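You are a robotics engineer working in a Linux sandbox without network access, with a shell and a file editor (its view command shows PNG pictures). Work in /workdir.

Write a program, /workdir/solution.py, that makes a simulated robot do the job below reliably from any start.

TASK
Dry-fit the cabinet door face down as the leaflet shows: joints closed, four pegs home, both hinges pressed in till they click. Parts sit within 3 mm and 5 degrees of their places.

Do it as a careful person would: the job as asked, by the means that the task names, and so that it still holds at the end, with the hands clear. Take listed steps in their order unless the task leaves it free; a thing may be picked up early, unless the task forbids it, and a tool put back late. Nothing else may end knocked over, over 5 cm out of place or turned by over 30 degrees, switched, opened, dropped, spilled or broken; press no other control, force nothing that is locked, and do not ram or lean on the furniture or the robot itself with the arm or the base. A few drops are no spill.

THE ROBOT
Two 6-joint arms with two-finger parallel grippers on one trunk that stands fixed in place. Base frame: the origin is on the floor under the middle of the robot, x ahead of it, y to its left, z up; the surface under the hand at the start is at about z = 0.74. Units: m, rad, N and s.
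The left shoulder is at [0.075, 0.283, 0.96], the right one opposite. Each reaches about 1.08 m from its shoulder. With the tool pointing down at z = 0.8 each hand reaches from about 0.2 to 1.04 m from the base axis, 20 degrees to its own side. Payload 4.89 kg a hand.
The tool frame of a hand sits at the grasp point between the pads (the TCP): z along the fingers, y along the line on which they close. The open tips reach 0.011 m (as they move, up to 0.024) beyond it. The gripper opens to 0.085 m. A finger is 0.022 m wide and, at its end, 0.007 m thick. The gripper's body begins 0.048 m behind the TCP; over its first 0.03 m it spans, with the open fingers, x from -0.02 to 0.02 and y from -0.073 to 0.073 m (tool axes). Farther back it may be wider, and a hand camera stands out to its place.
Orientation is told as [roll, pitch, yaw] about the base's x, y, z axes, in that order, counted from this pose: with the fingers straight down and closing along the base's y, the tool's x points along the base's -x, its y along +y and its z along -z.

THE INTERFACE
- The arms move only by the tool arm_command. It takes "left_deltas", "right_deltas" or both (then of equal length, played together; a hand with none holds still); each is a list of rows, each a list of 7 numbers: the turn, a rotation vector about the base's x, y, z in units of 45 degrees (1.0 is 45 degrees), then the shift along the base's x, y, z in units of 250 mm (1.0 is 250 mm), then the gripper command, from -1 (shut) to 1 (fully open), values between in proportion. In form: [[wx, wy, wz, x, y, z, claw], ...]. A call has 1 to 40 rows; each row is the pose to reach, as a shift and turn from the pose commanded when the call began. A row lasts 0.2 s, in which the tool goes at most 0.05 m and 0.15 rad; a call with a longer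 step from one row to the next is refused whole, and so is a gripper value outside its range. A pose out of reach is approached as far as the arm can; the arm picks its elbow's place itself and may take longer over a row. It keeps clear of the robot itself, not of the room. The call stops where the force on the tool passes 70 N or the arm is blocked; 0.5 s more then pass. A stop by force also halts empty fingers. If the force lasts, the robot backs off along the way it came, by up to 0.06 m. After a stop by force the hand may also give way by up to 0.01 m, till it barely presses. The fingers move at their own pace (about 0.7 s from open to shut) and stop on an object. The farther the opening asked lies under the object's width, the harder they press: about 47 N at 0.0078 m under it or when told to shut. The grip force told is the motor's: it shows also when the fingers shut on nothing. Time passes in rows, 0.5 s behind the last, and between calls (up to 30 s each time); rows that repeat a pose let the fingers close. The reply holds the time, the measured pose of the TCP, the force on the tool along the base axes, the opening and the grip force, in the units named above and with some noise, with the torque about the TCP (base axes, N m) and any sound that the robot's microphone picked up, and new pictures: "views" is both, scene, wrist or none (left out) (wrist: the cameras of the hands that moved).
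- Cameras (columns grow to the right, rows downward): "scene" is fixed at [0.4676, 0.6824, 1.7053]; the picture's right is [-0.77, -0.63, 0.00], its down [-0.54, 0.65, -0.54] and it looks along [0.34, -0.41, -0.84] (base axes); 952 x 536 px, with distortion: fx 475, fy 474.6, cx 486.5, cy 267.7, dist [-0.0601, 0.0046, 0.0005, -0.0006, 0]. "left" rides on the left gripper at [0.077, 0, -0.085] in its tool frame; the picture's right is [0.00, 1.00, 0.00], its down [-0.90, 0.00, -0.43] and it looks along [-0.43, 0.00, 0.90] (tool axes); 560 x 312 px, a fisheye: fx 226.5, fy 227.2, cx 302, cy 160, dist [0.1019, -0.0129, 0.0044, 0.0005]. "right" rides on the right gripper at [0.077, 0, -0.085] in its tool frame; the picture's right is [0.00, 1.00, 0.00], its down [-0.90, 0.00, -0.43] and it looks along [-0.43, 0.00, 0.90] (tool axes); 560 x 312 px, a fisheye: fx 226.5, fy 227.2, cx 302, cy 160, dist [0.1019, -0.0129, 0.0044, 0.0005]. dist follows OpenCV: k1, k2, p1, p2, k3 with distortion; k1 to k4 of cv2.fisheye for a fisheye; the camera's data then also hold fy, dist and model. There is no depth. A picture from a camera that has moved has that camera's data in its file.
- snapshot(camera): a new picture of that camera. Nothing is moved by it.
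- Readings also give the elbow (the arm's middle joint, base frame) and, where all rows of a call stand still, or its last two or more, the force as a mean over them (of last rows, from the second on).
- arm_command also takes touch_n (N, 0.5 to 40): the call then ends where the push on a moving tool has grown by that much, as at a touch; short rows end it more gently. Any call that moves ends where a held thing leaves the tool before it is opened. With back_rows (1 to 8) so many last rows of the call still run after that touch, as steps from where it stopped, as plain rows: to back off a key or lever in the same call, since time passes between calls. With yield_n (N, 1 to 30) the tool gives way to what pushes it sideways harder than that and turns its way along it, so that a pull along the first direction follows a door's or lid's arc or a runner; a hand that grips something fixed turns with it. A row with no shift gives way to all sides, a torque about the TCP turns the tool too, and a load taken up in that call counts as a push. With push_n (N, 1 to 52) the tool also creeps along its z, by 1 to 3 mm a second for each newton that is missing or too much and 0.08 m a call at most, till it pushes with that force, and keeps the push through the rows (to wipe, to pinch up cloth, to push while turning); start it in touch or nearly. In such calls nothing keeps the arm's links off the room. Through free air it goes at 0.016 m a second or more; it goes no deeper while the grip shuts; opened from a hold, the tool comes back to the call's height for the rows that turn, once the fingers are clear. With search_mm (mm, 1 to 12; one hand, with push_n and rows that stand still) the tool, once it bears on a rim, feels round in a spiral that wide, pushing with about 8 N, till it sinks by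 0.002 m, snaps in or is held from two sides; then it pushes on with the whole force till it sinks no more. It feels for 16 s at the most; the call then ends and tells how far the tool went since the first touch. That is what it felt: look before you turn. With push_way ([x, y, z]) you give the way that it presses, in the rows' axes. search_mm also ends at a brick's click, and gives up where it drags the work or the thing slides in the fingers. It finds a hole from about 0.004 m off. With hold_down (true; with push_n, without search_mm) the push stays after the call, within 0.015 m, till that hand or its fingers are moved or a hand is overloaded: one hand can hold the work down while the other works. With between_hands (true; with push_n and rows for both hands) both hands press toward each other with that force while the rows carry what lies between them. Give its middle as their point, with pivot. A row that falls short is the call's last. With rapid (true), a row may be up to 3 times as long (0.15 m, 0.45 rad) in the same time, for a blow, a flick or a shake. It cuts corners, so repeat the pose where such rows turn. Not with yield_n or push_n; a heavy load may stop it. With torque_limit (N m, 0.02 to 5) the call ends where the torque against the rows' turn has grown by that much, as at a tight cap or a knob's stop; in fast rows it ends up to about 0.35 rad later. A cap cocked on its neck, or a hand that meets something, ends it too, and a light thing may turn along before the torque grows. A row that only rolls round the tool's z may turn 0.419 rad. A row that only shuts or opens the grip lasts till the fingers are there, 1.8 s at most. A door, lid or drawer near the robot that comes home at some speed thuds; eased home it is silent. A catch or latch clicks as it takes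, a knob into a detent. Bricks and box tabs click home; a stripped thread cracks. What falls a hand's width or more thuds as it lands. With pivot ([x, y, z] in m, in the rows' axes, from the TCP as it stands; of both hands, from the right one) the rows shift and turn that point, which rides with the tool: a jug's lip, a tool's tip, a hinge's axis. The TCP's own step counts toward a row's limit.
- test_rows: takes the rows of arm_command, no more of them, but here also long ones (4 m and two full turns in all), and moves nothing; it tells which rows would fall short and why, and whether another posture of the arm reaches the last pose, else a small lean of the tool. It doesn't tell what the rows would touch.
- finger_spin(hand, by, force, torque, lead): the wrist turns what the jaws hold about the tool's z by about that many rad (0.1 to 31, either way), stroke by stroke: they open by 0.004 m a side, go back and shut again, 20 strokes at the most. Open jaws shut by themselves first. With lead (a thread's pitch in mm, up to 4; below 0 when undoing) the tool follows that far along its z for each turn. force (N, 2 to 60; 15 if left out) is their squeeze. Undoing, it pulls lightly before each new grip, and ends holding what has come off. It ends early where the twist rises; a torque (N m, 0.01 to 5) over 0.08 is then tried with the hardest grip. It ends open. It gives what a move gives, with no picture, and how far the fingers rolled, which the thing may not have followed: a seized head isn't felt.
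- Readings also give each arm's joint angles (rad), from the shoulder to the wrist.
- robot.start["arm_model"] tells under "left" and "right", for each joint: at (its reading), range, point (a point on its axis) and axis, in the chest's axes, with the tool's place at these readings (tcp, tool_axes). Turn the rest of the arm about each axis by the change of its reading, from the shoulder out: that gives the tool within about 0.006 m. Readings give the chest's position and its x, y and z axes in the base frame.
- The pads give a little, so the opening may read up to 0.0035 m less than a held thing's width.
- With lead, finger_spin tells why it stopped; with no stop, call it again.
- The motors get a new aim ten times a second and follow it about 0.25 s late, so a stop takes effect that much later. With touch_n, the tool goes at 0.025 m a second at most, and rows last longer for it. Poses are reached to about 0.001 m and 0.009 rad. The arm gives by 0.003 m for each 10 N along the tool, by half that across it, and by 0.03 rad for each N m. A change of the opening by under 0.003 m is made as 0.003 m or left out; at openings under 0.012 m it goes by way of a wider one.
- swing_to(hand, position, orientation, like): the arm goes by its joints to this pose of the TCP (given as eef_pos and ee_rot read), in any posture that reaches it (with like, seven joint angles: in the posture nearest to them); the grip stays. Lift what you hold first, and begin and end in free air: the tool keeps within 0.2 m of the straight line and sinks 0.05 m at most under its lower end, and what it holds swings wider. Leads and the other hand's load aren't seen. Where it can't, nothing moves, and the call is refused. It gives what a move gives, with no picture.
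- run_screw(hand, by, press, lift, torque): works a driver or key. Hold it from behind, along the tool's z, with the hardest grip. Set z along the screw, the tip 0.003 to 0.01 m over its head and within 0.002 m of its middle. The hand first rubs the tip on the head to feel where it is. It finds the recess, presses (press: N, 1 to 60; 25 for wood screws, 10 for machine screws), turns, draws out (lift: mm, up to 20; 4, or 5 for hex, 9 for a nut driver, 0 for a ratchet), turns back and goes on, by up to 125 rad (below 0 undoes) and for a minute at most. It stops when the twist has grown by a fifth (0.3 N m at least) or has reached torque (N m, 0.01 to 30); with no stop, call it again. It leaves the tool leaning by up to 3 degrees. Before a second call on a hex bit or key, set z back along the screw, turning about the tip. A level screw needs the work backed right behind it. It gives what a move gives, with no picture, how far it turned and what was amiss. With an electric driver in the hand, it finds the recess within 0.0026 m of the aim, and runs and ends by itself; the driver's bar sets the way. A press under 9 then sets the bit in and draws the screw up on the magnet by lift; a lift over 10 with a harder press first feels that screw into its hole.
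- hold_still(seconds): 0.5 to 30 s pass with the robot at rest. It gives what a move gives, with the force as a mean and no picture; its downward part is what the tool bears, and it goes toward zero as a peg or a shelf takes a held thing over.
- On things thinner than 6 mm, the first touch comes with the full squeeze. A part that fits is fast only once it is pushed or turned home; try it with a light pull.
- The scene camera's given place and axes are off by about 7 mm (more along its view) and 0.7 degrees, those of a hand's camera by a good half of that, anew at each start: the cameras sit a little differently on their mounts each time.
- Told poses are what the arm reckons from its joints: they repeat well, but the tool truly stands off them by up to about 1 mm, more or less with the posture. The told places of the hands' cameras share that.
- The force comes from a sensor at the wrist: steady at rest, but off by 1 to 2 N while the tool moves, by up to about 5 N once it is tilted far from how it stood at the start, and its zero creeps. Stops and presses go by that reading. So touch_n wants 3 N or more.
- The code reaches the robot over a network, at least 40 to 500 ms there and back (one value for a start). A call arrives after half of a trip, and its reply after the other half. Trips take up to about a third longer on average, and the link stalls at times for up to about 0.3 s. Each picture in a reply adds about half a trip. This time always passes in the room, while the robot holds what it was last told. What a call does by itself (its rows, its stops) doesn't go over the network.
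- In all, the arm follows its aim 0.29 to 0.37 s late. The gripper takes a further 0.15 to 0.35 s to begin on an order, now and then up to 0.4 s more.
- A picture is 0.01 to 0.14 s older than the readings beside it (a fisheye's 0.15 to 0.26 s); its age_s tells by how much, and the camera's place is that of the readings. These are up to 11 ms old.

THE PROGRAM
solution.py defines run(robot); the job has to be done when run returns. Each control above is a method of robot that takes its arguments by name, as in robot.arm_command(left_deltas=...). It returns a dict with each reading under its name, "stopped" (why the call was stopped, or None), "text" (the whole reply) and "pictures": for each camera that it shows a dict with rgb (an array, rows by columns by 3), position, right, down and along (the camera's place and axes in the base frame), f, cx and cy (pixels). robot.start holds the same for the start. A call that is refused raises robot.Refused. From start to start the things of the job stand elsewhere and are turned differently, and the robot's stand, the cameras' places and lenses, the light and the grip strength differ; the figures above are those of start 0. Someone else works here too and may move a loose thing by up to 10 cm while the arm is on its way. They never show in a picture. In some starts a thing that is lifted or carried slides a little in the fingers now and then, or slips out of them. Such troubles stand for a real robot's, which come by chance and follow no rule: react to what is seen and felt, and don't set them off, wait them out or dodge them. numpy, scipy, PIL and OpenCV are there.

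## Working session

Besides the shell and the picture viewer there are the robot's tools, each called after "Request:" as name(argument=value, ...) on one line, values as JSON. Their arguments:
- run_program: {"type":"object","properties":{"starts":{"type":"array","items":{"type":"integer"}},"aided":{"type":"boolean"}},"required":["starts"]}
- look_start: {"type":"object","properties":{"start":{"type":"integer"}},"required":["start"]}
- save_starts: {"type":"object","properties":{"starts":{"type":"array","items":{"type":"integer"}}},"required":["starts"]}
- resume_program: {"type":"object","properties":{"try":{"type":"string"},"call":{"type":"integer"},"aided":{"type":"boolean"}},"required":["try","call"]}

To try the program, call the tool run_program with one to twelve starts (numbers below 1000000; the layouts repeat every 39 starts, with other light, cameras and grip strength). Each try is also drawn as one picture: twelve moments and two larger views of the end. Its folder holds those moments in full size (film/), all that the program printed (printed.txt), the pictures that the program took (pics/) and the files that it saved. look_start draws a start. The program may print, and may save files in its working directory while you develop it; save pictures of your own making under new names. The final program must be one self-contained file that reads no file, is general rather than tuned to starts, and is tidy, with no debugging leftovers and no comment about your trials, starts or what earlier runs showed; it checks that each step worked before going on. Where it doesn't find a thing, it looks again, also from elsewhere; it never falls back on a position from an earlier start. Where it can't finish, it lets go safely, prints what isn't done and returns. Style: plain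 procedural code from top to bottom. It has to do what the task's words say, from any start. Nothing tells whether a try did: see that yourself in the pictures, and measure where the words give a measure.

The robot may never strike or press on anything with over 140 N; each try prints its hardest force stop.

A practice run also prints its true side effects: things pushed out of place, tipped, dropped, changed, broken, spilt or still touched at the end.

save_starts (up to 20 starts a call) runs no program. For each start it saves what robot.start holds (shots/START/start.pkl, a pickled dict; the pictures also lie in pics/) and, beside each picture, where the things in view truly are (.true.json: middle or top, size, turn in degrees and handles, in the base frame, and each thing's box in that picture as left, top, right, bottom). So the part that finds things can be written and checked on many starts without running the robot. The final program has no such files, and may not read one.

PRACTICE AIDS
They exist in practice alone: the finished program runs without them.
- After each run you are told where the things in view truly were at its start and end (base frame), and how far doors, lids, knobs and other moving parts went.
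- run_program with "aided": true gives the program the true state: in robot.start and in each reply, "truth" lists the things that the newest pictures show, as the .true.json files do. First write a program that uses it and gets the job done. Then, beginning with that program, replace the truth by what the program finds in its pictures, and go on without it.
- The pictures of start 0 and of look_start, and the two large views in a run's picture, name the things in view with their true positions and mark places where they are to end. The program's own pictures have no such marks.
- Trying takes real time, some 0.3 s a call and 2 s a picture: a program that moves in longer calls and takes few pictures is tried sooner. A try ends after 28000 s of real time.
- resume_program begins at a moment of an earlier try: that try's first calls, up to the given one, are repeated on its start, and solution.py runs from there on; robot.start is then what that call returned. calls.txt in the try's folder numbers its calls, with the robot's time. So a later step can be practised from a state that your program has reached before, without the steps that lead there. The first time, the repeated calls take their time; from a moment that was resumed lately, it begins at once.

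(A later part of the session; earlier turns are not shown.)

Request:
run_program(starts=[179,180,181,182,183,184,185,186,187,188,189,190])

```text
start 179: the program ran to its end; ended at 1288 s after 625 calls; force stops 0; side effects: none; picture: runs/019_start179/film.png
truly, at the start (base frame, m): plain stile middle [0.868, -0.328, 0.757], turned 18.0 degrees; grooved rail middle [0.698, 0.019, 0.758], turned 172.0 degrees; grooved rail middle [0.735, -0.17, 0.758], turned 90.0 degrees; beadboard plank middle [0.712, 0.257, 0.755], turned 22.0 degrees; beadboard plank middle [0.717, 0.46, 0.755], turned -22.0 degrees; beadboard plank middle [0.83, 0.584, 0.753], turned -10.0 degrees; walnut peg middle [0.9, -0.07, 0.769], turned -90.0 degrees; walnut peg middle [0.9, -0.11, 0.769], turned -90.0 degrees; walnut peg middle [0.9, -0.15, 0.769], turned -90.0 degrees; walnut peg middle [0.9, -0.19, 0.769], turned -90.0 degrees; cup hinge middle [0.914, 0.345, 0.761], turned 20.0 degrees; cup hinge middle [0.947, 0.457, 0.759], turned -136.0 degrees; door parts board middle [0.775, 0.13, 0.751], turned -90.0 degrees
truly, at the end (base frame, m): plain stile middle [0.698, 0.128, 0.758], turned 90.0 degrees; grooved rail middle [0.799, 0.004, 0.758], turned 90.0 degrees; grooved rail middle [0.799, 0.254, 0.758], turned -90.0 degrees; beadboard plank middle [0.75, 0.129, 0.761], turned -90.0 degrees; beadboard plank middle [0.85, 0.129, 0.761], turned -90.0 degrees; beadboard plank middle [0.8, 0.129, 0.761], turned -90.0 degrees; walnut peg middle [0.887, 0.254, 0.772], turned -75.0 degrees; walnut peg middle [0.887, 0.004, 0.772], turned -60.0 degrees; walnut peg middle [0.711, 0.253, 0.772], turned -42.0 degrees; walnut peg middle [0.711, 0.003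, 0.772], turned -63.0 degrees; cup hinge middle [0.903, 0.059, 0.795], turned -90.0 degrees; cup hinge middle [0.903, 0.199, 0.795], turned -90.0 degrees
Setback: a part slipped out of the right hand

start 180: the program ran to its end; ended at 1086 s after 585 calls; force stops 0; side effects: none; picture: runs/019_start180/film.png
truly, at the start (base frame, m): plain stile middle [0.718, -0.264, 0.758], turned -82.0 degrees; grooved rail middle [0.73, -0.008, 0.758], turned 83.0 degrees; grooved rail middle [0.653, 0.203, 0.758], turned -135.0 degrees; beadboard plank middle [0.735, 0.395, 0.755], turned 0.0 degrees; beadboard plank middle [0.735, 0.48, 0.755], turned 0.0 degrees; beadboard plank middle [0.735, 0.565, 0.755], turned 0.0 degrees; walnut peg middle [0.9, -0.02, 0.769], turned -90.0 degrees; walnut peg middle [0.9, -0.06, 0.769], turned -90.0 degrees; walnut peg middle [0.9, -0.1, 0.769], turned -90.0 degrees; walnut peg middle [0.9, -0.14, 0.769], turned -90.0 degrees; cup hinge middle [0.943, 0.608, 0.757], turned -177.0 degrees; cup hinge middle [0.737, 0.323, 0.761], turned 53.0 degrees; door parts board middle [0.775, 0.18, 0.751], turned -90.0 degrees; hinge stile middle [0.9, 0.18, 0.758], turned -90.0 degrees
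truly, at the end (base frame, m): plain stile middle [0.699, 0.179, 0.758], turned 90.0 degrees; grooved rail middle [0.799, 0.054, 0.758], turned 90.0 degrees; grooved rail middle [0.799, 0.304, 0.758], turned -90.0 degrees; beadboard plank middle [0.85, 0.179, 0.761], turned 90.0 degrees; beadboard plank middle [0.8, 0.179, 0.761], turned 90.0 degrees; beadboard plank middle [0.75, 0.179, 0.761], turned -90.0 degrees; walnut peg middle [0.887, 0.054, 0.772], turned -105.0 degrees; walnut peg middle [0.887, 0.304, 0.772], turned -75.0 degrees; walnut peg middle [0.711, 0.304, 0.772], turned -45.0 degrees; walnut peg middle [0.711, 0.054, 0.772], turned -75.0 degrees; cup hinge middle [0.903, 0.249, 0.795], turned -90.0 degrees; cup hinge middle [0.903, 0.109, 0.795], turned -90.0 degrees
Setback: there is no way to move the hinge

start 181: the program ran to its end; ended at 1395 s after 732 calls; force stops 0; side effects: none; picture: runs/019_start181/film.png
truly, at the start (base frame, m): plain stile middle [0.757, -0.347, 0.758], turned 156.0 degrees; grooved rail middle [0.735, -0.057, 0.758], turned 9.0 degrees; grooved rail middle [0.735, -0.22, 0.758], turned 90.0 degrees; beadboard plank middle [0.679, 0.208, 0.755], turned 76.0 degrees; beadboard plank middle [0.691, 0.48, 0.755], turned -64.0 degrees; beadboard plank middle [0.92, 0.493, 0.755], turned -11.0 degrees; walnut peg middle [0.9, -0.12, 0.769], turned -90.0 degrees; walnut peg middle [0.9, -0.16, 0.769], turned -90.0 degrees; walnut peg middle [0.9, -0.2, 0.769], turned -90.0 degrees; walnut peg middle [0.9, -0.24, 0.769], turned -90.0 degrees; cup hinge middle [0.82, 0.012, 0.761], turned -65.0 degrees; cup hinge middle [0.934, 0.395, 0.761], turned 0.0 degrees; door parts board middle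 [0.775, 0.08, 0.751], turned -90.0 degrees
truly, at the end (base frame, m): plain stile middle [0.698, 0.079, 0.758], turned 90.0 degrees; grooved rail middle [0.799, -0.046, 0.758], turned 90.0 degrees; grooved rail middle [0.799, 0.204, 0.758], turned -90.0 degrees; beadboard plank middle [0.75, 0.08, 0.761], turned -90.0 degrees; beadboard plank middle [0.8, 0.079, 0.761], turned -90.0 degrees; beadboard plank middle [0.85, 0.08, 0.761], turned -90.0 degrees; walnut peg middle [0.887, -0.046, 0.772], turned -60.0 degrees; walnut peg middle [0.887, 0.204, 0.772], turned -91.0 degrees; walnut peg middle [0.712, 0.204, 0.772], turned -45.0 degrees; walnut peg middle [0.711, -0.046, 0.772], turned 89.0 degrees; cup hinge middle [0.903, 0.009, 0.795], turned -90.0 degrees; cup hinge middle [0.903, 0.149, 0.795], turned -90.0 degrees
Setback: a part slipped out of the right hand
Setback: a part slipped out of the left hand

start 182: the program ran to its end; ended at 1203 s after 618 calls; force stops 0; side effects: none; picture: runs/019_start182/film.png
truly, at the start (base frame, m): plain stile middle [0.802, -0.376, 0.756], turned 7.0 degrees; grooved rail middle [0.64, -0.043, 0.758], turned 173.0 degrees; grooved rail middle [0.746, -0.243, 0.758], turned 114.0 degrees; beadboard plank middle [0.735, 0.295, 0.755], turned 0.0 degrees; beadboard plank middle [0.735, 0.38, 0.755], turned 0.0 degrees; beadboard plank middle [0.724, 0.524, 0.755], turned -23.0 degrees; walnut peg middle [0.9, -0.12, 0.769], turned -90.0 degrees; walnut peg middle [0.9, -0.16, 0.769], turned -90.0 degrees; walnut peg middle [0.9, -0.2, 0.769], turned -90.0 degrees; walnut peg middle [0.9, -0.24, 0.769], turned -90.0 degrees; cup hinge middle [0.787, 0.21, 0.761], turned -76.0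 degrees; cup hinge middle [0.931, 0.445, 0.761], turned 4.0 degrees; door parts board middle [0.775, 0.08, 0.751], turned -90.0 degrees; hinge stile middle [0.9, 0.08, 0.758], turned -90.0 degrees
truly, at the end (base frame, m): plain stile middle [0.697, 0.079, 0.758], turned 90.0 degrees; grooved rail middle [0.798, -0.045, 0.758], turned 90.0 degrees; grooved rail middle [0.798, 0.205, 0.758], turned -90.0 degrees; beadboard plank middle [0.849, 0.079, 0.761], turned 90.0 degrees; beadboard plank middle [0.799, 0.079, 0.761], turned 90.0 degrees; beadboard plank middle [0.749, 0.08, 0.761], turned -90.0 degrees; walnut peg middle [0.887, -0.045, 0.772], turned -60.0 degrees; walnut peg middle [0.886, 0.205, 0.772], turned -91.0 degrees; walnut peg middle [0.71, 0.204, 0.772], turned -45.0 degrees; walnut peg middle [0.711, -0.045, 0.772], turned 91.0 degrees; cup hinge middle [0.903, 0.01, 0.795], turned -89.0 degrees; cup hinge middle [0.902, 0.15, 0.795], turned -90.0 degrees; cabinet hinge middle [0.682, 0.892, 0.835], turned 179.0 degrees
Setback: a finger met something beside the plain stile

start 183: the program ran to its end; ended at 1330 s after 673 calls; force stops 0; side effects: none; picture: runs/019_start183/film.png
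truly, at the start (base frame, m): plain stile middle [0.742, -0.301, 0.758], turned 13.0 degrees; grooved rail middle [0.638, -0.003, 0.758], turned -149.0 degrees; grooved rail middle [0.735, -0.17, 0.758], turned 90.0 degrees; beadboard plank middle [0.662, 0.267, 0.755], turned -47.0 degrees; beadboard plank middle [0.7, 0.42, 0.755], turned -174.0 degrees; beadboard plank middle [0.746, 0.517, 0.755], turned -174.0 degrees; walnut peg middle [0.9, -0.07, 0.769], turned -90.0 degrees; walnut peg middle [0.9, -0.11, 0.769], turned -90.0 degrees; walnut peg middle [0.9, -0.15, 0.769], turned -90.0 degrees; walnut peg middle [0.9, -0.19, 0.769], turned -90.0 degrees; cup hinge middle [0.835, 0.341, 0.761], turned -103.0 degrees; cup hinge middle [0.946, 0.465, 0.756], turned -66.0 degrees; door parts board middle [0.775, 0.13, 0.751], turned -90.0 degrees
truly, at the end (base frame, m): plain stile middle [0.698, 0.13, 0.758], turned 90.0 degrees; grooved rail middle [0.799, 0.006, 0.758], turned 90.0 degrees; grooved rail middle [0.799, 0.256, 0.758], turned -90.0 degrees; beadboard plank middle [0.75, 0.13, 0.761], turned 90.0 degrees; beadboard plank middle [0.85, 0.131, 0.761], turned -90.0 degrees; beadboard plank middle [0.8, 0.13, 0.761], turned -90.0 degrees; walnut peg middle [0.887, 0.256, 0.772], turned -75.0 degrees; walnut peg middle [0.887, 0.006, 0.772], turned -60.0 degrees; walnut peg middle [0.711, 0.255, 0.772], turned -45.0 degrees; walnut peg middle [0.711, 0.005, 0.772], turned -75.0 degrees; cup hinge middle [0.903, 0.061, 0.795], turned -90.0 degrees; cup hinge middle [0.903, 0.201, 0.795], turned -90.0 degrees
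Setback: a finger met something beside the rail
Setback: the hinge has turned in the fingers

start 184: the program ran to its end; ended at 1299 s after 555 calls; force stops 0; side effects: none; picture: runs/019_start184/film.png
truly, at the start (base frame, m): plain stile middle [0.836, -0.273, 0.758], turned 3.0 degrees; grooved rail middle [0.7, 0.007, 0.758], turned -153.0 degrees; grooved rail middle [0.691, -0.179, 0.758], turned 100.0 degrees; beadboard plank middle [0.662, 0.273, 0.755], turned -78.0 degrees; beadboard plank middle [0.735, 0.43, 0.755], turned 0.0 degrees; beadboard plank middle [0.735, 0.515, 0.755], turned 0.0 degrees; walnut peg middle [0.9, -0.07, 0.769], turned -90.0 degrees; walnut peg middle [0.9, -0.11, 0.769], turned -90.0 degrees; walnut peg middle [0.9, -0.15, 0.769], turned -90.0 degrees; walnut peg middle [0.9, -0.19, 0.769], turned -90.0 degrees; cup hinge middle [0.942, 0.566, 0.757], turned 171.0 degrees; cup hinge middle [0.96, 0.443, 0.757], turned 27.0 degrees; door parts board middle [0.775, 0.13, 0.751], turned -90.0 degrees
truly, at the end (base frame, m): plain stile middle [0.698, 0.129, 0.758], turned 90.0 degrees; grooved rail middle [0.798, 0.005, 0.758], turned 90.0 degrees; grooved rail middle [0.799, 0.255, 0.758], turned -90.0 degrees; beadboard plank middle [0.749, 0.13, 0.761], turned -90.0 degrees; beadboard plank middle [0.849, 0.13, 0.761], turned 90.0 degrees; beadboard plank middle [0.799, 0.13, 0.761], turned -90.0 degrees; walnut peg middle [0.886, 0.255, 0.772], turned -75.0 degrees; walnut peg middle [0.886, 0.006, 0.772], turned -59.0 degrees; walnut peg middle [0.711, 0.255, 0.772], turned -45.0 degrees; walnut peg middle [0.71, 0.004, 0.772], turned -75.0 degrees; cup hinge middle [0.902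, 0.06, 0.795], turned -90.0 degrees; cup hinge middle [0.903, 0.2, 0.795], turned -90.0 degrees

start 185: the program ran to its end; ended at 1011 s after 540 calls; force stops 0; side effects: none; picture: runs/019_start185/film.png
truly, at the start (base frame, m): plain stile middle [0.775, -0.205, 0.758], turned 0.0 degrees; grooved rail middle [0.676, 0.055, 0.758], turned -33.0 degrees; grooved rail middle [0.762, -0.104, 0.758], turned 89.0 degrees; beadboard plank middle [0.735, 0.395, 0.755], turned 0.0 degrees; beadboard plank middle [0.735, 0.48, 0.755], turned 0.0 degrees; beadboard plank middle [0.701, 0.561, 0.755], turned -172.0 degrees; walnut peg middle [0.9, -0.02, 0.769], turned -90.0 degrees; walnut peg middle [0.9, -0.06, 0.769], turned -90.0 degrees; walnut peg middle [0.9, -0.1, 0.769], turned -90.0 degrees; walnut peg middle [0.9, -0.14, 0.769], turned -90.0 degrees; cup hinge middle [0.826, 0.275, 0.761], turned 161.0 degrees; cup hinge middle [0.951, 0.57, 0.76], turned -28.0 degrees; door parts board middle [0.775, 0.18, 0.751], turned -90.0 degrees
truly, at the end (base frame, m): plain stile middle [0.698, 0.179, 0.758], turned 90.0 degrees; grooved rail middle [0.799, 0.054, 0.758], turned 90.0 degrees; grooved rail middle [0.799, 0.303, 0.758], turned -90.0 degrees; beadboard plank middle [0.85, 0.179, 0.761], turned 90.0 degrees; beadboard plank middle [0.8, 0.179, 0.761], turned 90.0 degrees; beadboard plank middle [0.75, 0.178, 0.761], turned -90.0 degrees; walnut peg middle [0.888, 0.054, 0.772], turned -105.0 degrees; walnut peg middle [0.887, 0.304, 0.772], turned -75.0 degrees; walnut peg middle [0.71, 0.304, 0.772], turned -45.0 degrees; walnut peg middle [0.711, 0.054, 0.772], turned -74.0 degrees; cup hinge middle [0.903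, 0.109, 0.795], turned -90.0 degrees; cup hinge middle [0.903, 0.249, 0.795], turned -90.0 degrees

start 186: the program ran to its end; ended at 1123 s after 560 calls; force stops 0; side effects: none; picture: runs/019_start186/film.png
truly, at the start (base frame, m): plain stile middle [0.874, -0.222, 0.756], turned 0.0 degrees; grooved rail middle [0.737, 0.114, 0.758], turned -49.0 degrees; grooved rail middle [0.735, -0.07, 0.758], turned 90.0 degrees; beadboard plank middle [0.741, 0.354, 0.755], turned -53.0 degrees; beadboard plank middle [0.735, 0.53, 0.755], turned 0.0 degrees; beadboard plank middle [0.735, 0.615, 0.755], turned 0.0 degrees; walnut peg middle [0.9, 0.03, 0.769], turned -90.0 degrees; walnut peg middle [0.9, -0.01, 0.769], turned -90.0 degrees; walnut peg middle [0.9, -0.05, 0.769], turned -90.0 degrees; walnut peg middle [0.9, -0.09, 0.769], turned -90.0 degrees; cup hinge middle [0.911, 0.554, 0.761], turned 110.0 degrees; cup hinge middle [0.932, 0.661, 0.757], turned -177.0 degrees; door parts board middle [0.775, 0.23, 0.751], turned -90.0 degrees; hinge stile middle [0.9, 0.23, 0.758], turned -90.0 degrees; cabinet door leaflet middle [1.065, 0.23, 0.873], turned -90.0 degrees
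truly, at the end (base frame, m): plain stile middle [0.698, 0.229, 0.758], turned 90.0 degrees; grooved rail middle [0.799, 0.105, 0.758], turned 90.0 degrees; grooved rail middle [0.799, 0.355, 0.758], turned -90.0 degrees; beadboard plank middle [0.75, 0.23, 0.761], turned -90.0 degrees; beadboard plank middle [0.85, 0.23, 0.761], turned -90.0 degrees; beadboard plank middle [0.8, 0.23, 0.761], turned -90.0 degrees; walnut peg middle [0.887, 0.105, 0.772], turned -74.0 degrees; walnut peg middle [0.887, 0.355, 0.772], turned -75.0 degrees; walnut peg middle [0.711, 0.354, 0.772], turned -75.0 degrees; walnut peg middle [0.711, 0.104, 0.772], turned -60.0 degrees; cup hinge middle [0.903, 0.16, 0.795], turned -90.0 degrees; cup hinge middle [0.903, 0.3, 0.795], turned -90.0 degrees

start 187: the program ran to its end; ended at 1054 s after 551 calls; force stops 0; side effects: none; picture: runs/019_start187/film.png
truly, at the start (base frame, m): plain stile middle [0.723, -0.294, 0.758], turned 159.0 degrees; grooved rail middle [0.74, -0.154, 0.758], turned -104.0 degrees; grooved rail middle [0.677, 0.005, 0.758], turned 98.0 degrees; beadboard plank middle [0.735, 0.345, 0.755], turned 0.0 degrees; beadboard plank middle [0.735, 0.43, 0.755], turned 0.0 degrees; beadboard plank middle [0.702, 0.575, 0.755], turned 48.0 degrees; walnut peg middle [0.9, -0.07, 0.769], turned -90.0 degrees; walnut peg middle [0.9, -0.11, 0.769], turned -90.0 degrees; walnut peg middle [0.9, -0.15, 0.769], turned -90.0 degrees; walnut peg middle [0.9, -0.19, 0.769], turned -90.0 degrees; cup hinge middle [0.873, 0.586, 0.755], turned -88.0 degrees; cup hinge middle [0.634, 0.257, 0.761], turned -65.0 degrees; door parts board middle [0.775, 0.13, 0.751], turned -90.0 degrees
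truly, at the end (base frame, m): plain stile middle [0.698, 0.129, 0.758], turned 90.0 degrees; grooved rail middle [0.8, 0.255, 0.758], turned -90.0 degrees; grooved rail middle [0.799, 0.004, 0.758], turned 90.0 degrees; beadboard plank middle [0.85, 0.13, 0.761], turned 90.0 degrees; beadboard plank middle [0.8, 0.13, 0.761], turned 90.0 degrees; beadboard plank middle [0.75, 0.129, 0.761], turned -90.0 degrees; walnut peg middle [0.887, 0.004, 0.772], turned -104.0 degrees; walnut peg middle [0.887, 0.254, 0.772], turned -91.0 degrees; walnut peg middle [0.711, 0.254, 0.772], turned -45.0 degrees; walnut peg middle [0.711, 0.004, 0.772], turned -75.0 degrees; cup hinge middle [0.903, 0.199, 0.795], turned -90.0 degrees; cup hinge middle [0.903, 0.059, 0.795], turned -90.0 degrees

start 188: the program ran to its end; ended at 1308 s after 658 calls; force stops 0; side effects: none; picture: runs/019_start188/film.png
truly, at the start (base frame, m): plain stile middle [0.775, -0.255, 0.758], turned 0.0 degrees; grooved rail middle [0.69, -0.026, 0.758], turned -66.0 degrees; grooved rail middle [0.735, -0.17, 0.758], turned 90.0 degrees; beadboard plank middle [0.687, 0.264, 0.755], turned 1.0 degrees; beadboard plank middle [0.756, 0.518, 0.755], turned -59.0 degrees; beadboard plank middle [0.689, 0.355, 0.755], turned 175.0 degrees; walnut peg middle [0.9, -0.07, 0.769], turned -90.0 degrees; walnut peg middle [0.9, -0.11, 0.769], turned -90.0 degrees; walnut peg middle [0.9, -0.15, 0.769], turned -90.0 degrees; walnut peg middle [0.9, -0.19, 0.769], turned -90.0 degrees; cup hinge middle [0.93, 0.426, 0.757], turned -80.0 degrees; cup hinge middle [0.896, 0.509, 0.761], turned -3.0 degrees; door parts board middle [0.775, 0.13, 0.751], turned -90.0 degrees
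truly, at the end (base frame, m): plain stile middle [0.698, 0.129, 0.758], turned 90.0 degrees; grooved rail middle [0.799, 0.005, 0.758], turned 90.0 degrees; grooved rail middle [0.799, 0.255, 0.758], turned -90.0 degrees; beadboard plank middle [0.75, 0.13, 0.761], turned 90.0 degrees; beadboard plank middle [0.8, 0.13, 0.761], turned -90.0 degrees; beadboard plank middle [0.85, 0.129, 0.761], turned -90.0 degrees; walnut peg middle [0.887, 0.004, 0.772], turned -60.0 degrees; walnut peg middle [0.887, 0.254, 0.772], turned -85.0 degrees; walnut peg middle [0.711, 0.254, 0.772], turned -44.0 degrees; walnut peg middle [0.711, 0.004, 0.772], turned -75.0 degrees; cup hinge middle [0.903, 0.199, 0.795], turned -90.0 degrees; cup hinge middle [0.903, 0.059, 0.795], turned -90.0 degrees
Setback: the left hand does not hold the rail

start 189: the program ran to its end; ended at 1508 s after 784 calls; force stops 0; side effects: none; picture: runs/019_start189/film.png
truly, at the start (base frame, m): plain stile middle [0.821, -0.289, 0.758], turned 19.0 degrees; grooved rail middle [0.645, 0.157, 0.758], turned 169.0 degrees; grooved rail middle [0.739, -0.018, 0.758], turned 106.0 degrees; beadboard plank middle [0.781, 0.344, 0.755], turned 167.0 degrees; beadboard plank middle [0.735, 0.43, 0.755], turned 0.0 degrees; beadboard plank middle [0.686, 0.567, 0.755], turned 156.0 degrees; walnut peg middle [0.9, -0.07, 0.769], turned -90.0 degrees; walnut peg middle [0.9, -0.11, 0.769], turned -90.0 degrees; walnut peg middle [0.9, -0.15, 0.769], turned -90.0 degrees; walnut peg middle [0.9, -0.19, 0.769], turned -90.0 degrees; cup hinge middle [0.95, 0.381, 0.756], turned -76.0 degrees; cup hinge middle [0.817, 0.225, 0.761], turned -7.0 degrees; door parts board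 middle [0.775, 0.13, 0.751], turned -90.0 degrees; hinge stile middle [0.899, 0.13, 0.758], turned -90.0 degrees
truly, at the end (base frame, m): plain stile middle [0.698, 0.131, 0.758], turned 90.0 degrees; grooved rail middle [0.799, 0.256, 0.758], turned -90.0 degrees; grooved rail middle [0.799, 0.006, 0.758], turned 90.0 degrees; beadboard plank middle [0.75, 0.13, 0.761], turned 90.0 degrees; beadboard plank middle [0.85, 0.13, 0.761], turned 90.0 degrees; beadboard plank middle [0.8, 0.13, 0.761], turned 90.0 degrees; walnut peg middle [0.887, 0.256, 0.772], turned -75.0 degrees; walnut peg middle [0.887, 0.006, 0.772], turned -59.0 degrees; walnut peg middle [0.711, 0.256, 0.772], turned -2.0 degrees; walnut peg middle [0.712, 0.006, 0.772], turned -75.0 degrees; cup hinge middle [0.903, 0.201, 0.795], turned -90.0 degrees; cup hinge middle [0.903, 0.061, 0.795], turned -90.0 degrees
Setback: the plank does not enter its joint
Setback: a part slipped out of the right hand
Setback: a part slipped out of the left hand

start 190: the program ran to its end; ended at 1076 s after 584 calls; force stops 0; side effects: none; picture: runs/019_start190/film.png
truly, at the start (base frame, m): plain stile middle [0.785, -0.324, 0.757], turned -29.0 degrees; grooved rail middle [0.7, 0.017, 0.758], turned -38.0 degrees; grooved rail middle [0.735, -0.17, 0.758], turned 90.0 degrees; beadboard plank middle [0.753, 0.282, 0.755], turned 48.0 degrees; beadboard plank middle [0.735, 0.43, 0.755], turned 0.0 degrees; beadboard plank middle [0.705, 0.578, 0.754], turned -6.0 degrees; walnut peg middle [0.9, -0.07, 0.769], turned -90.0 degrees; walnut peg middle [0.9, -0.11, 0.769], turned -90.0 degrees; walnut peg middle [0.9, -0.15, 0.769], turned -90.0 degrees; walnut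 peg middle [0.9, -0.19, 0.769], turned -90.0 degrees; cup hinge middle [0.903, 0.329, 0.761], turned -77.0 degrees; cup hinge middle [0.945, 0.418, 0.761], turned -173.0 degrees; door parts board middle [0.775, 0.13, 0.751], turned -90.0 degrees; hinge stile middle [0.9, 0.13, 0.758], turned -90.0 degrees
truly, at the end (base frame, m): plain stile middle [0.698, 0.129, 0.758], turned 90.0 degrees; grooved rail middle [0.799, 0.004, 0.758], turned 90.0 degrees; grooved rail middle [0.799, 0.254, 0.758], turned -90.0 degrees; beadboard plank middle [0.75, 0.128, 0.761], turned -90.0 degrees; beadboard plank middle [0.85, 0.129, 0.761], turned 90.0 degrees; beadboard plank middle [0.8, 0.129, 0.761], turned 90.0 degrees; walnut peg middle [0.887, 0.004, 0.772], turned -60.0 degrees; walnut peg middle [0.887, 0.254, 0.772], turned -89.0 degrees; walnut peg middle [0.712, 0.254, 0.772], turned -45.0 degrees; walnut peg middle [0.712, 0.004, 0.772], turned -75.0 degrees; cup hinge middle [0.903, 0.059, 0.795], turned -90.0 degrees; cup hinge middle [0.903, 0.199, 0.795], turned -90.0 degrees
```

```bash
cd /workdir; for s in 179 180 181 182 183 188 189; do echo "=== $s"; grep -n -B4 -A1 "TROUBLE" runs/019_start$s/trace.txt | cut -c1-210; done
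```

```text
=== 179
529-437 895.7 r n=2  e=[-0.2 -0.1 -0.2] p=[0.8971, -0.1915, 0.7998] r=[0.0, -0.173, 0.255] F=[0.1, 0.3, 0.1] w=0.0075  
530-438 897.1 r n=3  e=[-0.6 -0.4 -0.2] p=[0.8967, -0.1918, 0.8298] r=[0.0, -0.173, 0.255] F=[0.6, 0.7, -0.6] w=0.0075  
531-439 899.4 r n=9  e=[0. 0. 0.] p=[0.7084, 0.0014, 0.8375] r=[-0.005, -0.174, 0.518] F=[0.3, 0.3, 0.1] w=0.0000 stopped in row 9 (right hand): the held thing left the tool; the commanded pose is now the measu
532-## [439 899s] STOPPED stopped in row 9 (right hand): the held thing left the tool; the commanded pose is now the measured one
533:## [439 899s] TROUBLE a part slipped out of the right hand 
534-440 901.0 r n=2  e=[-0.1  0.2 -0.1] p=[0.7083, 0.0016, 0.8374] r=[-0.005, -0.173, 0.518] F=[0.4, 0.3, -0.1] w=0.0107  
=== 180
570-471 872.4 l n=2  e=[0.1 0.  0.1] p=[0.9007, 0.1098, 0.8016] r=[-0.003, -0.443, -0.002] F=[-0.7, -1.5, 0.7] w=0.0179  
571-472 873.9 l n=2  e=[-0.3  0.1 -0.7] p=[0.9003, 0.1099, 0.8008] r=[-0.011, -0.45, 0.002] F=[-0.5, -0.3, 0.5] w=0.0288  
572-473 875.3 l n=3  e=[-0.   0.7 -0.2] p=[0.8703, 0.1108, 0.8644] r=[-0.011, -0.45, 0.002] F=[-0.4, -1.4, -0.1] w=0.0288  
573-## [474 875s] ==== step hinge cpu 106
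574:## [474 875s] TROUBLE there is no way to move the hinge 
575-475 881.7 l n=2  e=[ 0.1  0.5 -0.4] p=[0.8704, 0.1106, 0.8642] r=[-0.009, -0.45, 0.002] F=[-0.4, -1.5, 0.3] w=0.0395  
=== 181
348-290 592.3 r n=2  e=[-0.4  1.  -0.1] p=[0.7581, -0.3475, 0.774] r=[0.003, -0.002, -0.419] F=[0.4, -0.4, 0.0] w=0.0499  
349-291 593.7 r n=3  e=[-0.   1.2 -0.7] p=[0.7585, -0.3473, 0.8034] r=[0.003, 0.0, -0.419] F=[0.5, 0.0, -2.1] w=0.0499  
350-292 595.8 r n=14  e=[0. 0. 0.] p=[0.7039, -0.1311, 0.8235] r=[-0.005, 0.002, -0.995] F=[0.3, 0.0, -0.6] w=0.0084 stopped in row 7 (right hand): the held thing left the tool; the commanded pose is now the me
351-## [292 596s] STOPPED stopped in row 7 (right hand): the held thing left the tool; the commanded pose is now the measured one
352:## [292 596s] TROUBLE a part slipped out of the right hand 
353-293 597.6 r n=2  e=[ 0.  -0.2 -0.1] p=[0.7039, -0.1313, 0.8234] r=[-0.005, 0.004, -0.995] F=[0.2, -0.3, -0.5] w=0.0187  
--
751-647 1246.6 l n=2  e=[-0.1 -0.2 -0.2] p=[0.7117, 0.4033, 0.7758] r=[0.004, 0.901, 2.634] F=[-2.0, -2.0, 0.2] w=0.0180  
752-648 1248.0 l n=3  e=[-0.3 -0.3 -0.3] p=[0.7115, 0.4032, 0.8057] r=[0.004, 0.901, 2.634] F=[-1.9, -2.2, -1.7] w=0.0180  
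753-649 1252.8 l n=20  e=[0. 0. 0.] p=[0.7189, 0.4713, 0.8469] r=[-0.735, -0.611, 0.478] F=[-1.7, -3.0, -0.6] w=0.0000 stopped in row 20 (left hand): the held thing left the tool; the commanded pose is now the 
754-## [649 1253s] STOPPED stopped in row 20 (left hand): the held thing left the tool; the commanded pose is now the measured one
755:## [649 1253s] TROUBLE a part slipped out of the left hand 
756-650 1254.4 l n=2  e=[0.1 0.  0.1] p=[0.719, 0.4713, 0.847] r=[-0.735, -0.611, 0.478] F=[-1.8, -2.9, -0.1] w=0.0108  
=== 182
328-274 566.1 r n=6  e=[ 0.1  0.5 -0.1] p=[0.8024, -0.3911, 0.8598] r=[-0.154, 0.019, -3.034] F=[-0.7, -0.3, -0.8] w=0.0644  
329-## [275 566s] confirm plain stile 0.99 plain stile [ 0.802  -0.3769  0.7658] yaw 96.5 lean 9.2 moved [-0.3 -0.1  0.9] -0.04deg
330-276 567.6 r n=3  e=[-0.2  0.9 -0.2] p=[0.8019, -0.3814, 0.7993] r=[-0.154, 0.019, -3.034] F=[-0.5, -0.4, 0.0] w=0.0644  
331-277 569.7 r n=7 {'touch_n': 7} e=[0. 0. 0.] p=[0.8022, -0.3798, 0.7827] r=[-0.153, 0.018, -3.035] F=[-0.9, -1.3, 2.1] w=0.0624 stopped in row 7 (right hand): the force on the tool changed by as much as was 
332:## [277 570s] TROUBLE a finger met something beside the plain stile 
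333-278 571.3 r n=2  e=[ 0.6  0.7 -1.2] p=[0.8028, -0.3791, 0.7815] r=[-0.153, 0.018, -3.035] F=[-0.7, -0.4, 0.2] w=0.0733  
=== 183
111-## [99 221s] confirm rail 0.95 rail [ 0.7355 -0.1697  0.768 ] yaw -90.0 lean 0.0 moved [0.9 0.8 0. ] 0.07deg
112-## [99 221s] groove 0.5280704271962513
113-100 223.1 l n=3  e=[-0.1  0.6 -0.4] p=[0.7354, -0.1691, 0.8017] r=[0.002, -0.005, -3.14] F=[-0.5, -0.3, 0.2] w=0.0640  
114-101 225.6 l n=8 {'touch_n': 7} e=[0. 0. 0.] p=[0.7354, -0.1695, 0.7793] r=[0.0, -0.005, -3.14] F=[-0.6, -0.8, 0.0] w=0.0640 stopped in row 8 (left hand): the force on the tool changed by as much as was aske
115:## [101 226s] TROUBLE a finger met something beside the rail 
116-102 227.2 l n=2  e=[0.  0.  0.1] p=[0.7354, -0.1695, 0.7794] r=[0.002, -0.005, -3.14] F=[-0.5, -0.5, -0.3] w=0.0748  
--
702-592 1178.3 l n=3  e=[-0.2  0.1 -0.2] p=[0.721, 0.4017, 0.8246] r=[0.002, -0.436, 2.613] F=[-0.9, -1.4, -2.4] w=0.0180  
703-593 1183.6 l n=22  e=[-0.7  0.4  0.2] p=[0.8338, 0.211, 0.8666] r=[-0.04, -0.396, 0.135] F=[-1.7, -0.4, -1.7] w=0.0180  
704-594 1185.4 l n=5  e=[-0.5  0.3 -0.3] p=[0.9013, 0.2018, 0.8664] r=[0.0, -0.438, 0.005] F=[-1.9, -0.8, -1.5] w=0.0180  
705-## [595 1185s] in hand hinge 0.19 37 [0.  2.2 0. ]
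706:## [595 1185s] TROUBLE the hinge has turned in the fingers 
707-596 1186.9 l n=2  e=[-0.4  0.5  0.2] p=[0.9014, 0.202, 0.8869] r=[0.0, -0.438, 0.007] F=[-1.8, -0.1, -1.4] w=0.0180  
=== 188
74-69 170.3 l n=6  e=[-0.2  0.1  0.1] p=[0.7546, 0.0046, 0.8442] r=[0.002, -0.004, 0.0] F=[-0.6, -0.5, 0.0] w=0.0632  
75-70 171.6 l n=2  e=[-0.2  0.1  0.2] p=[0.7546, 0.0046, 0.8023] r=[0.002, -0.004, 0.002] F=[-0.1, -0.4, -0.8] w=0.0632  
76-71 174.0 l n=8 {'touch_n': 7} e=[0.2 0.  0. ] p=[0.755, 0.0045, 0.7741] r=[0.002, -0.004, 0.002] F=[-0.2, -0.3, -0.3] w=0.0632  
77-72 176.1 l n=2  e=[0.2 0.1 0.1] p=[0.755, 0.0046, 0.7742] r=[0.002, -0.004, 0.002] F=[-0.3, -0.4, -0.6] w=0.0000  
78:## [72 176s] TROUBLE the left hand does not hold the rail 
79-73 177.9 l n=2  e=[0.2 0.  0.1] p=[0.755, 0.0045, 0.7742] r=[0.002, -0.004, 0.0] F=[-0.2, -0.1, -0.2] w=0.0109  
=== 189
400-327 646.8 l n=13 {'touch_n': 5} e=[0. 0. 0.] p=[0.6984, 0.1285, 0.779] r=[0.002, -0.002, 1.571] F=[0.4, -0.5, -1.0] w=0.0501 stopped in row 3 (left hand): the force on the tool changed by as much as was ask
401-## [327 647s] slid plank -0.0015 0 in by 0.3 F [ 0.4 -0.5 -1. ]
402-328 648.0 l n=2  e=[ 0.7 -0.1 -0.3] p=[0.6948, 0.1284, 0.7787] r=[0.0, -0.002, 1.571] F=[0.4, 1.3, 3.9] w=0.0501  
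403-329 649.5 l n=9 {'touch_n': 6} e=[0. 0. 0.] p=[0.6875, 0.1293, 0.7787] r=[0.0, -0.002, 1.571] F=[-2.0, 0.8, 2.9] w=0.0501 stopped in row 4 (left hand): the force on the tool changed by as much as was asked;
404:## [329 650s] TROUBLE the plank does not enter its joint 
405-330 651.5 l n=2  e=[0.3 0.  0. ] p=[0.6878, 0.1293, 0.7787] r=[0.0, -0.002, 1.571] F=[0.0, 1.0, -0.3] w=0.0608  
--
635-523 1018.4 r n=2  e=[-0.2 -0.1 -0.7] p=[0.8973, -0.15, 0.7993] r=[0.002, -0.173, 0.005] F=[1.2, 0.9, 1.0] w=0.0081  
636-524 1019.8 r n=3  e=[-0.3  0.1 -0.6] p=[0.8972, -0.1498, 0.8294] r=[0.002, -0.173, 0.005] F=[0.0, 0.3, 0.1] w=0.0081  
637-525 1022.9 r n=13  e=[0. 0. 0.] p=[0.7087, 0.2536, 0.8366] r=[-0.002, -0.173, 0.789] F=[0.0, 0.4, 0.2] w=0.0000 stopped in row 13 (right hand): the held thing left the tool; the commanded pose is now the me
638-## [525 1023s] STOPPED stopped in row 13 (right hand): the held thing left the tool; the commanded pose is now the measured one
639:## [525 1023s] TROUBLE a part slipped out of the right hand 
640-526 1024.3 r n=2  e=[ 0.2 -0.3  0.1] p=[0.7089, 0.2533, 0.8367] r=[0.0, -0.175, 0.789] F=[-0.1, -0.2, 0.1] w=0.0109  
--
828-702 1358.8 l n=2  e=[-0.2  0.3  0.2] p=[0.7223, 0.5025, 0.795] r=[-0.003, -0.438, 2.606] F=[0.1, 0.0, 0.7] w=0.0179  
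829-703 1360.2 l n=3  e=[-0.5  0.4 -0.2] p=[0.722, 0.5026, 0.8246] r=[-0.003, -0.438, 2.606] F=[-0.5, -0.1, -1.2] w=0.0179  
830-704 1364.4 l n=22  e=[0. 0. 0.] p=[0.8066, 0.2864, 0.8644] r=[-0.094, -0.199, 0.749] F=[0.1, 1.2, -0.2] w=0.0000 stopped in row 17 (left hand): the held thing left the tool; the commanded pose is now the me
831-## [704 1364s] STOPPED stopped in row 17 (left hand): the held thing left the tool; the commanded pose is now the measured one
832:## [704 1364s] TROUBLE a part slipped out of the left hand 
833-705 1365.9 l n=2  e=[-0.1 -0.3  0.1] p=[0.8065, 0.2861, 0.8645] r=[-0.096, -0.199, 0.749] F=[-0.4, 1.6, -0.4] w=0.0109  
```

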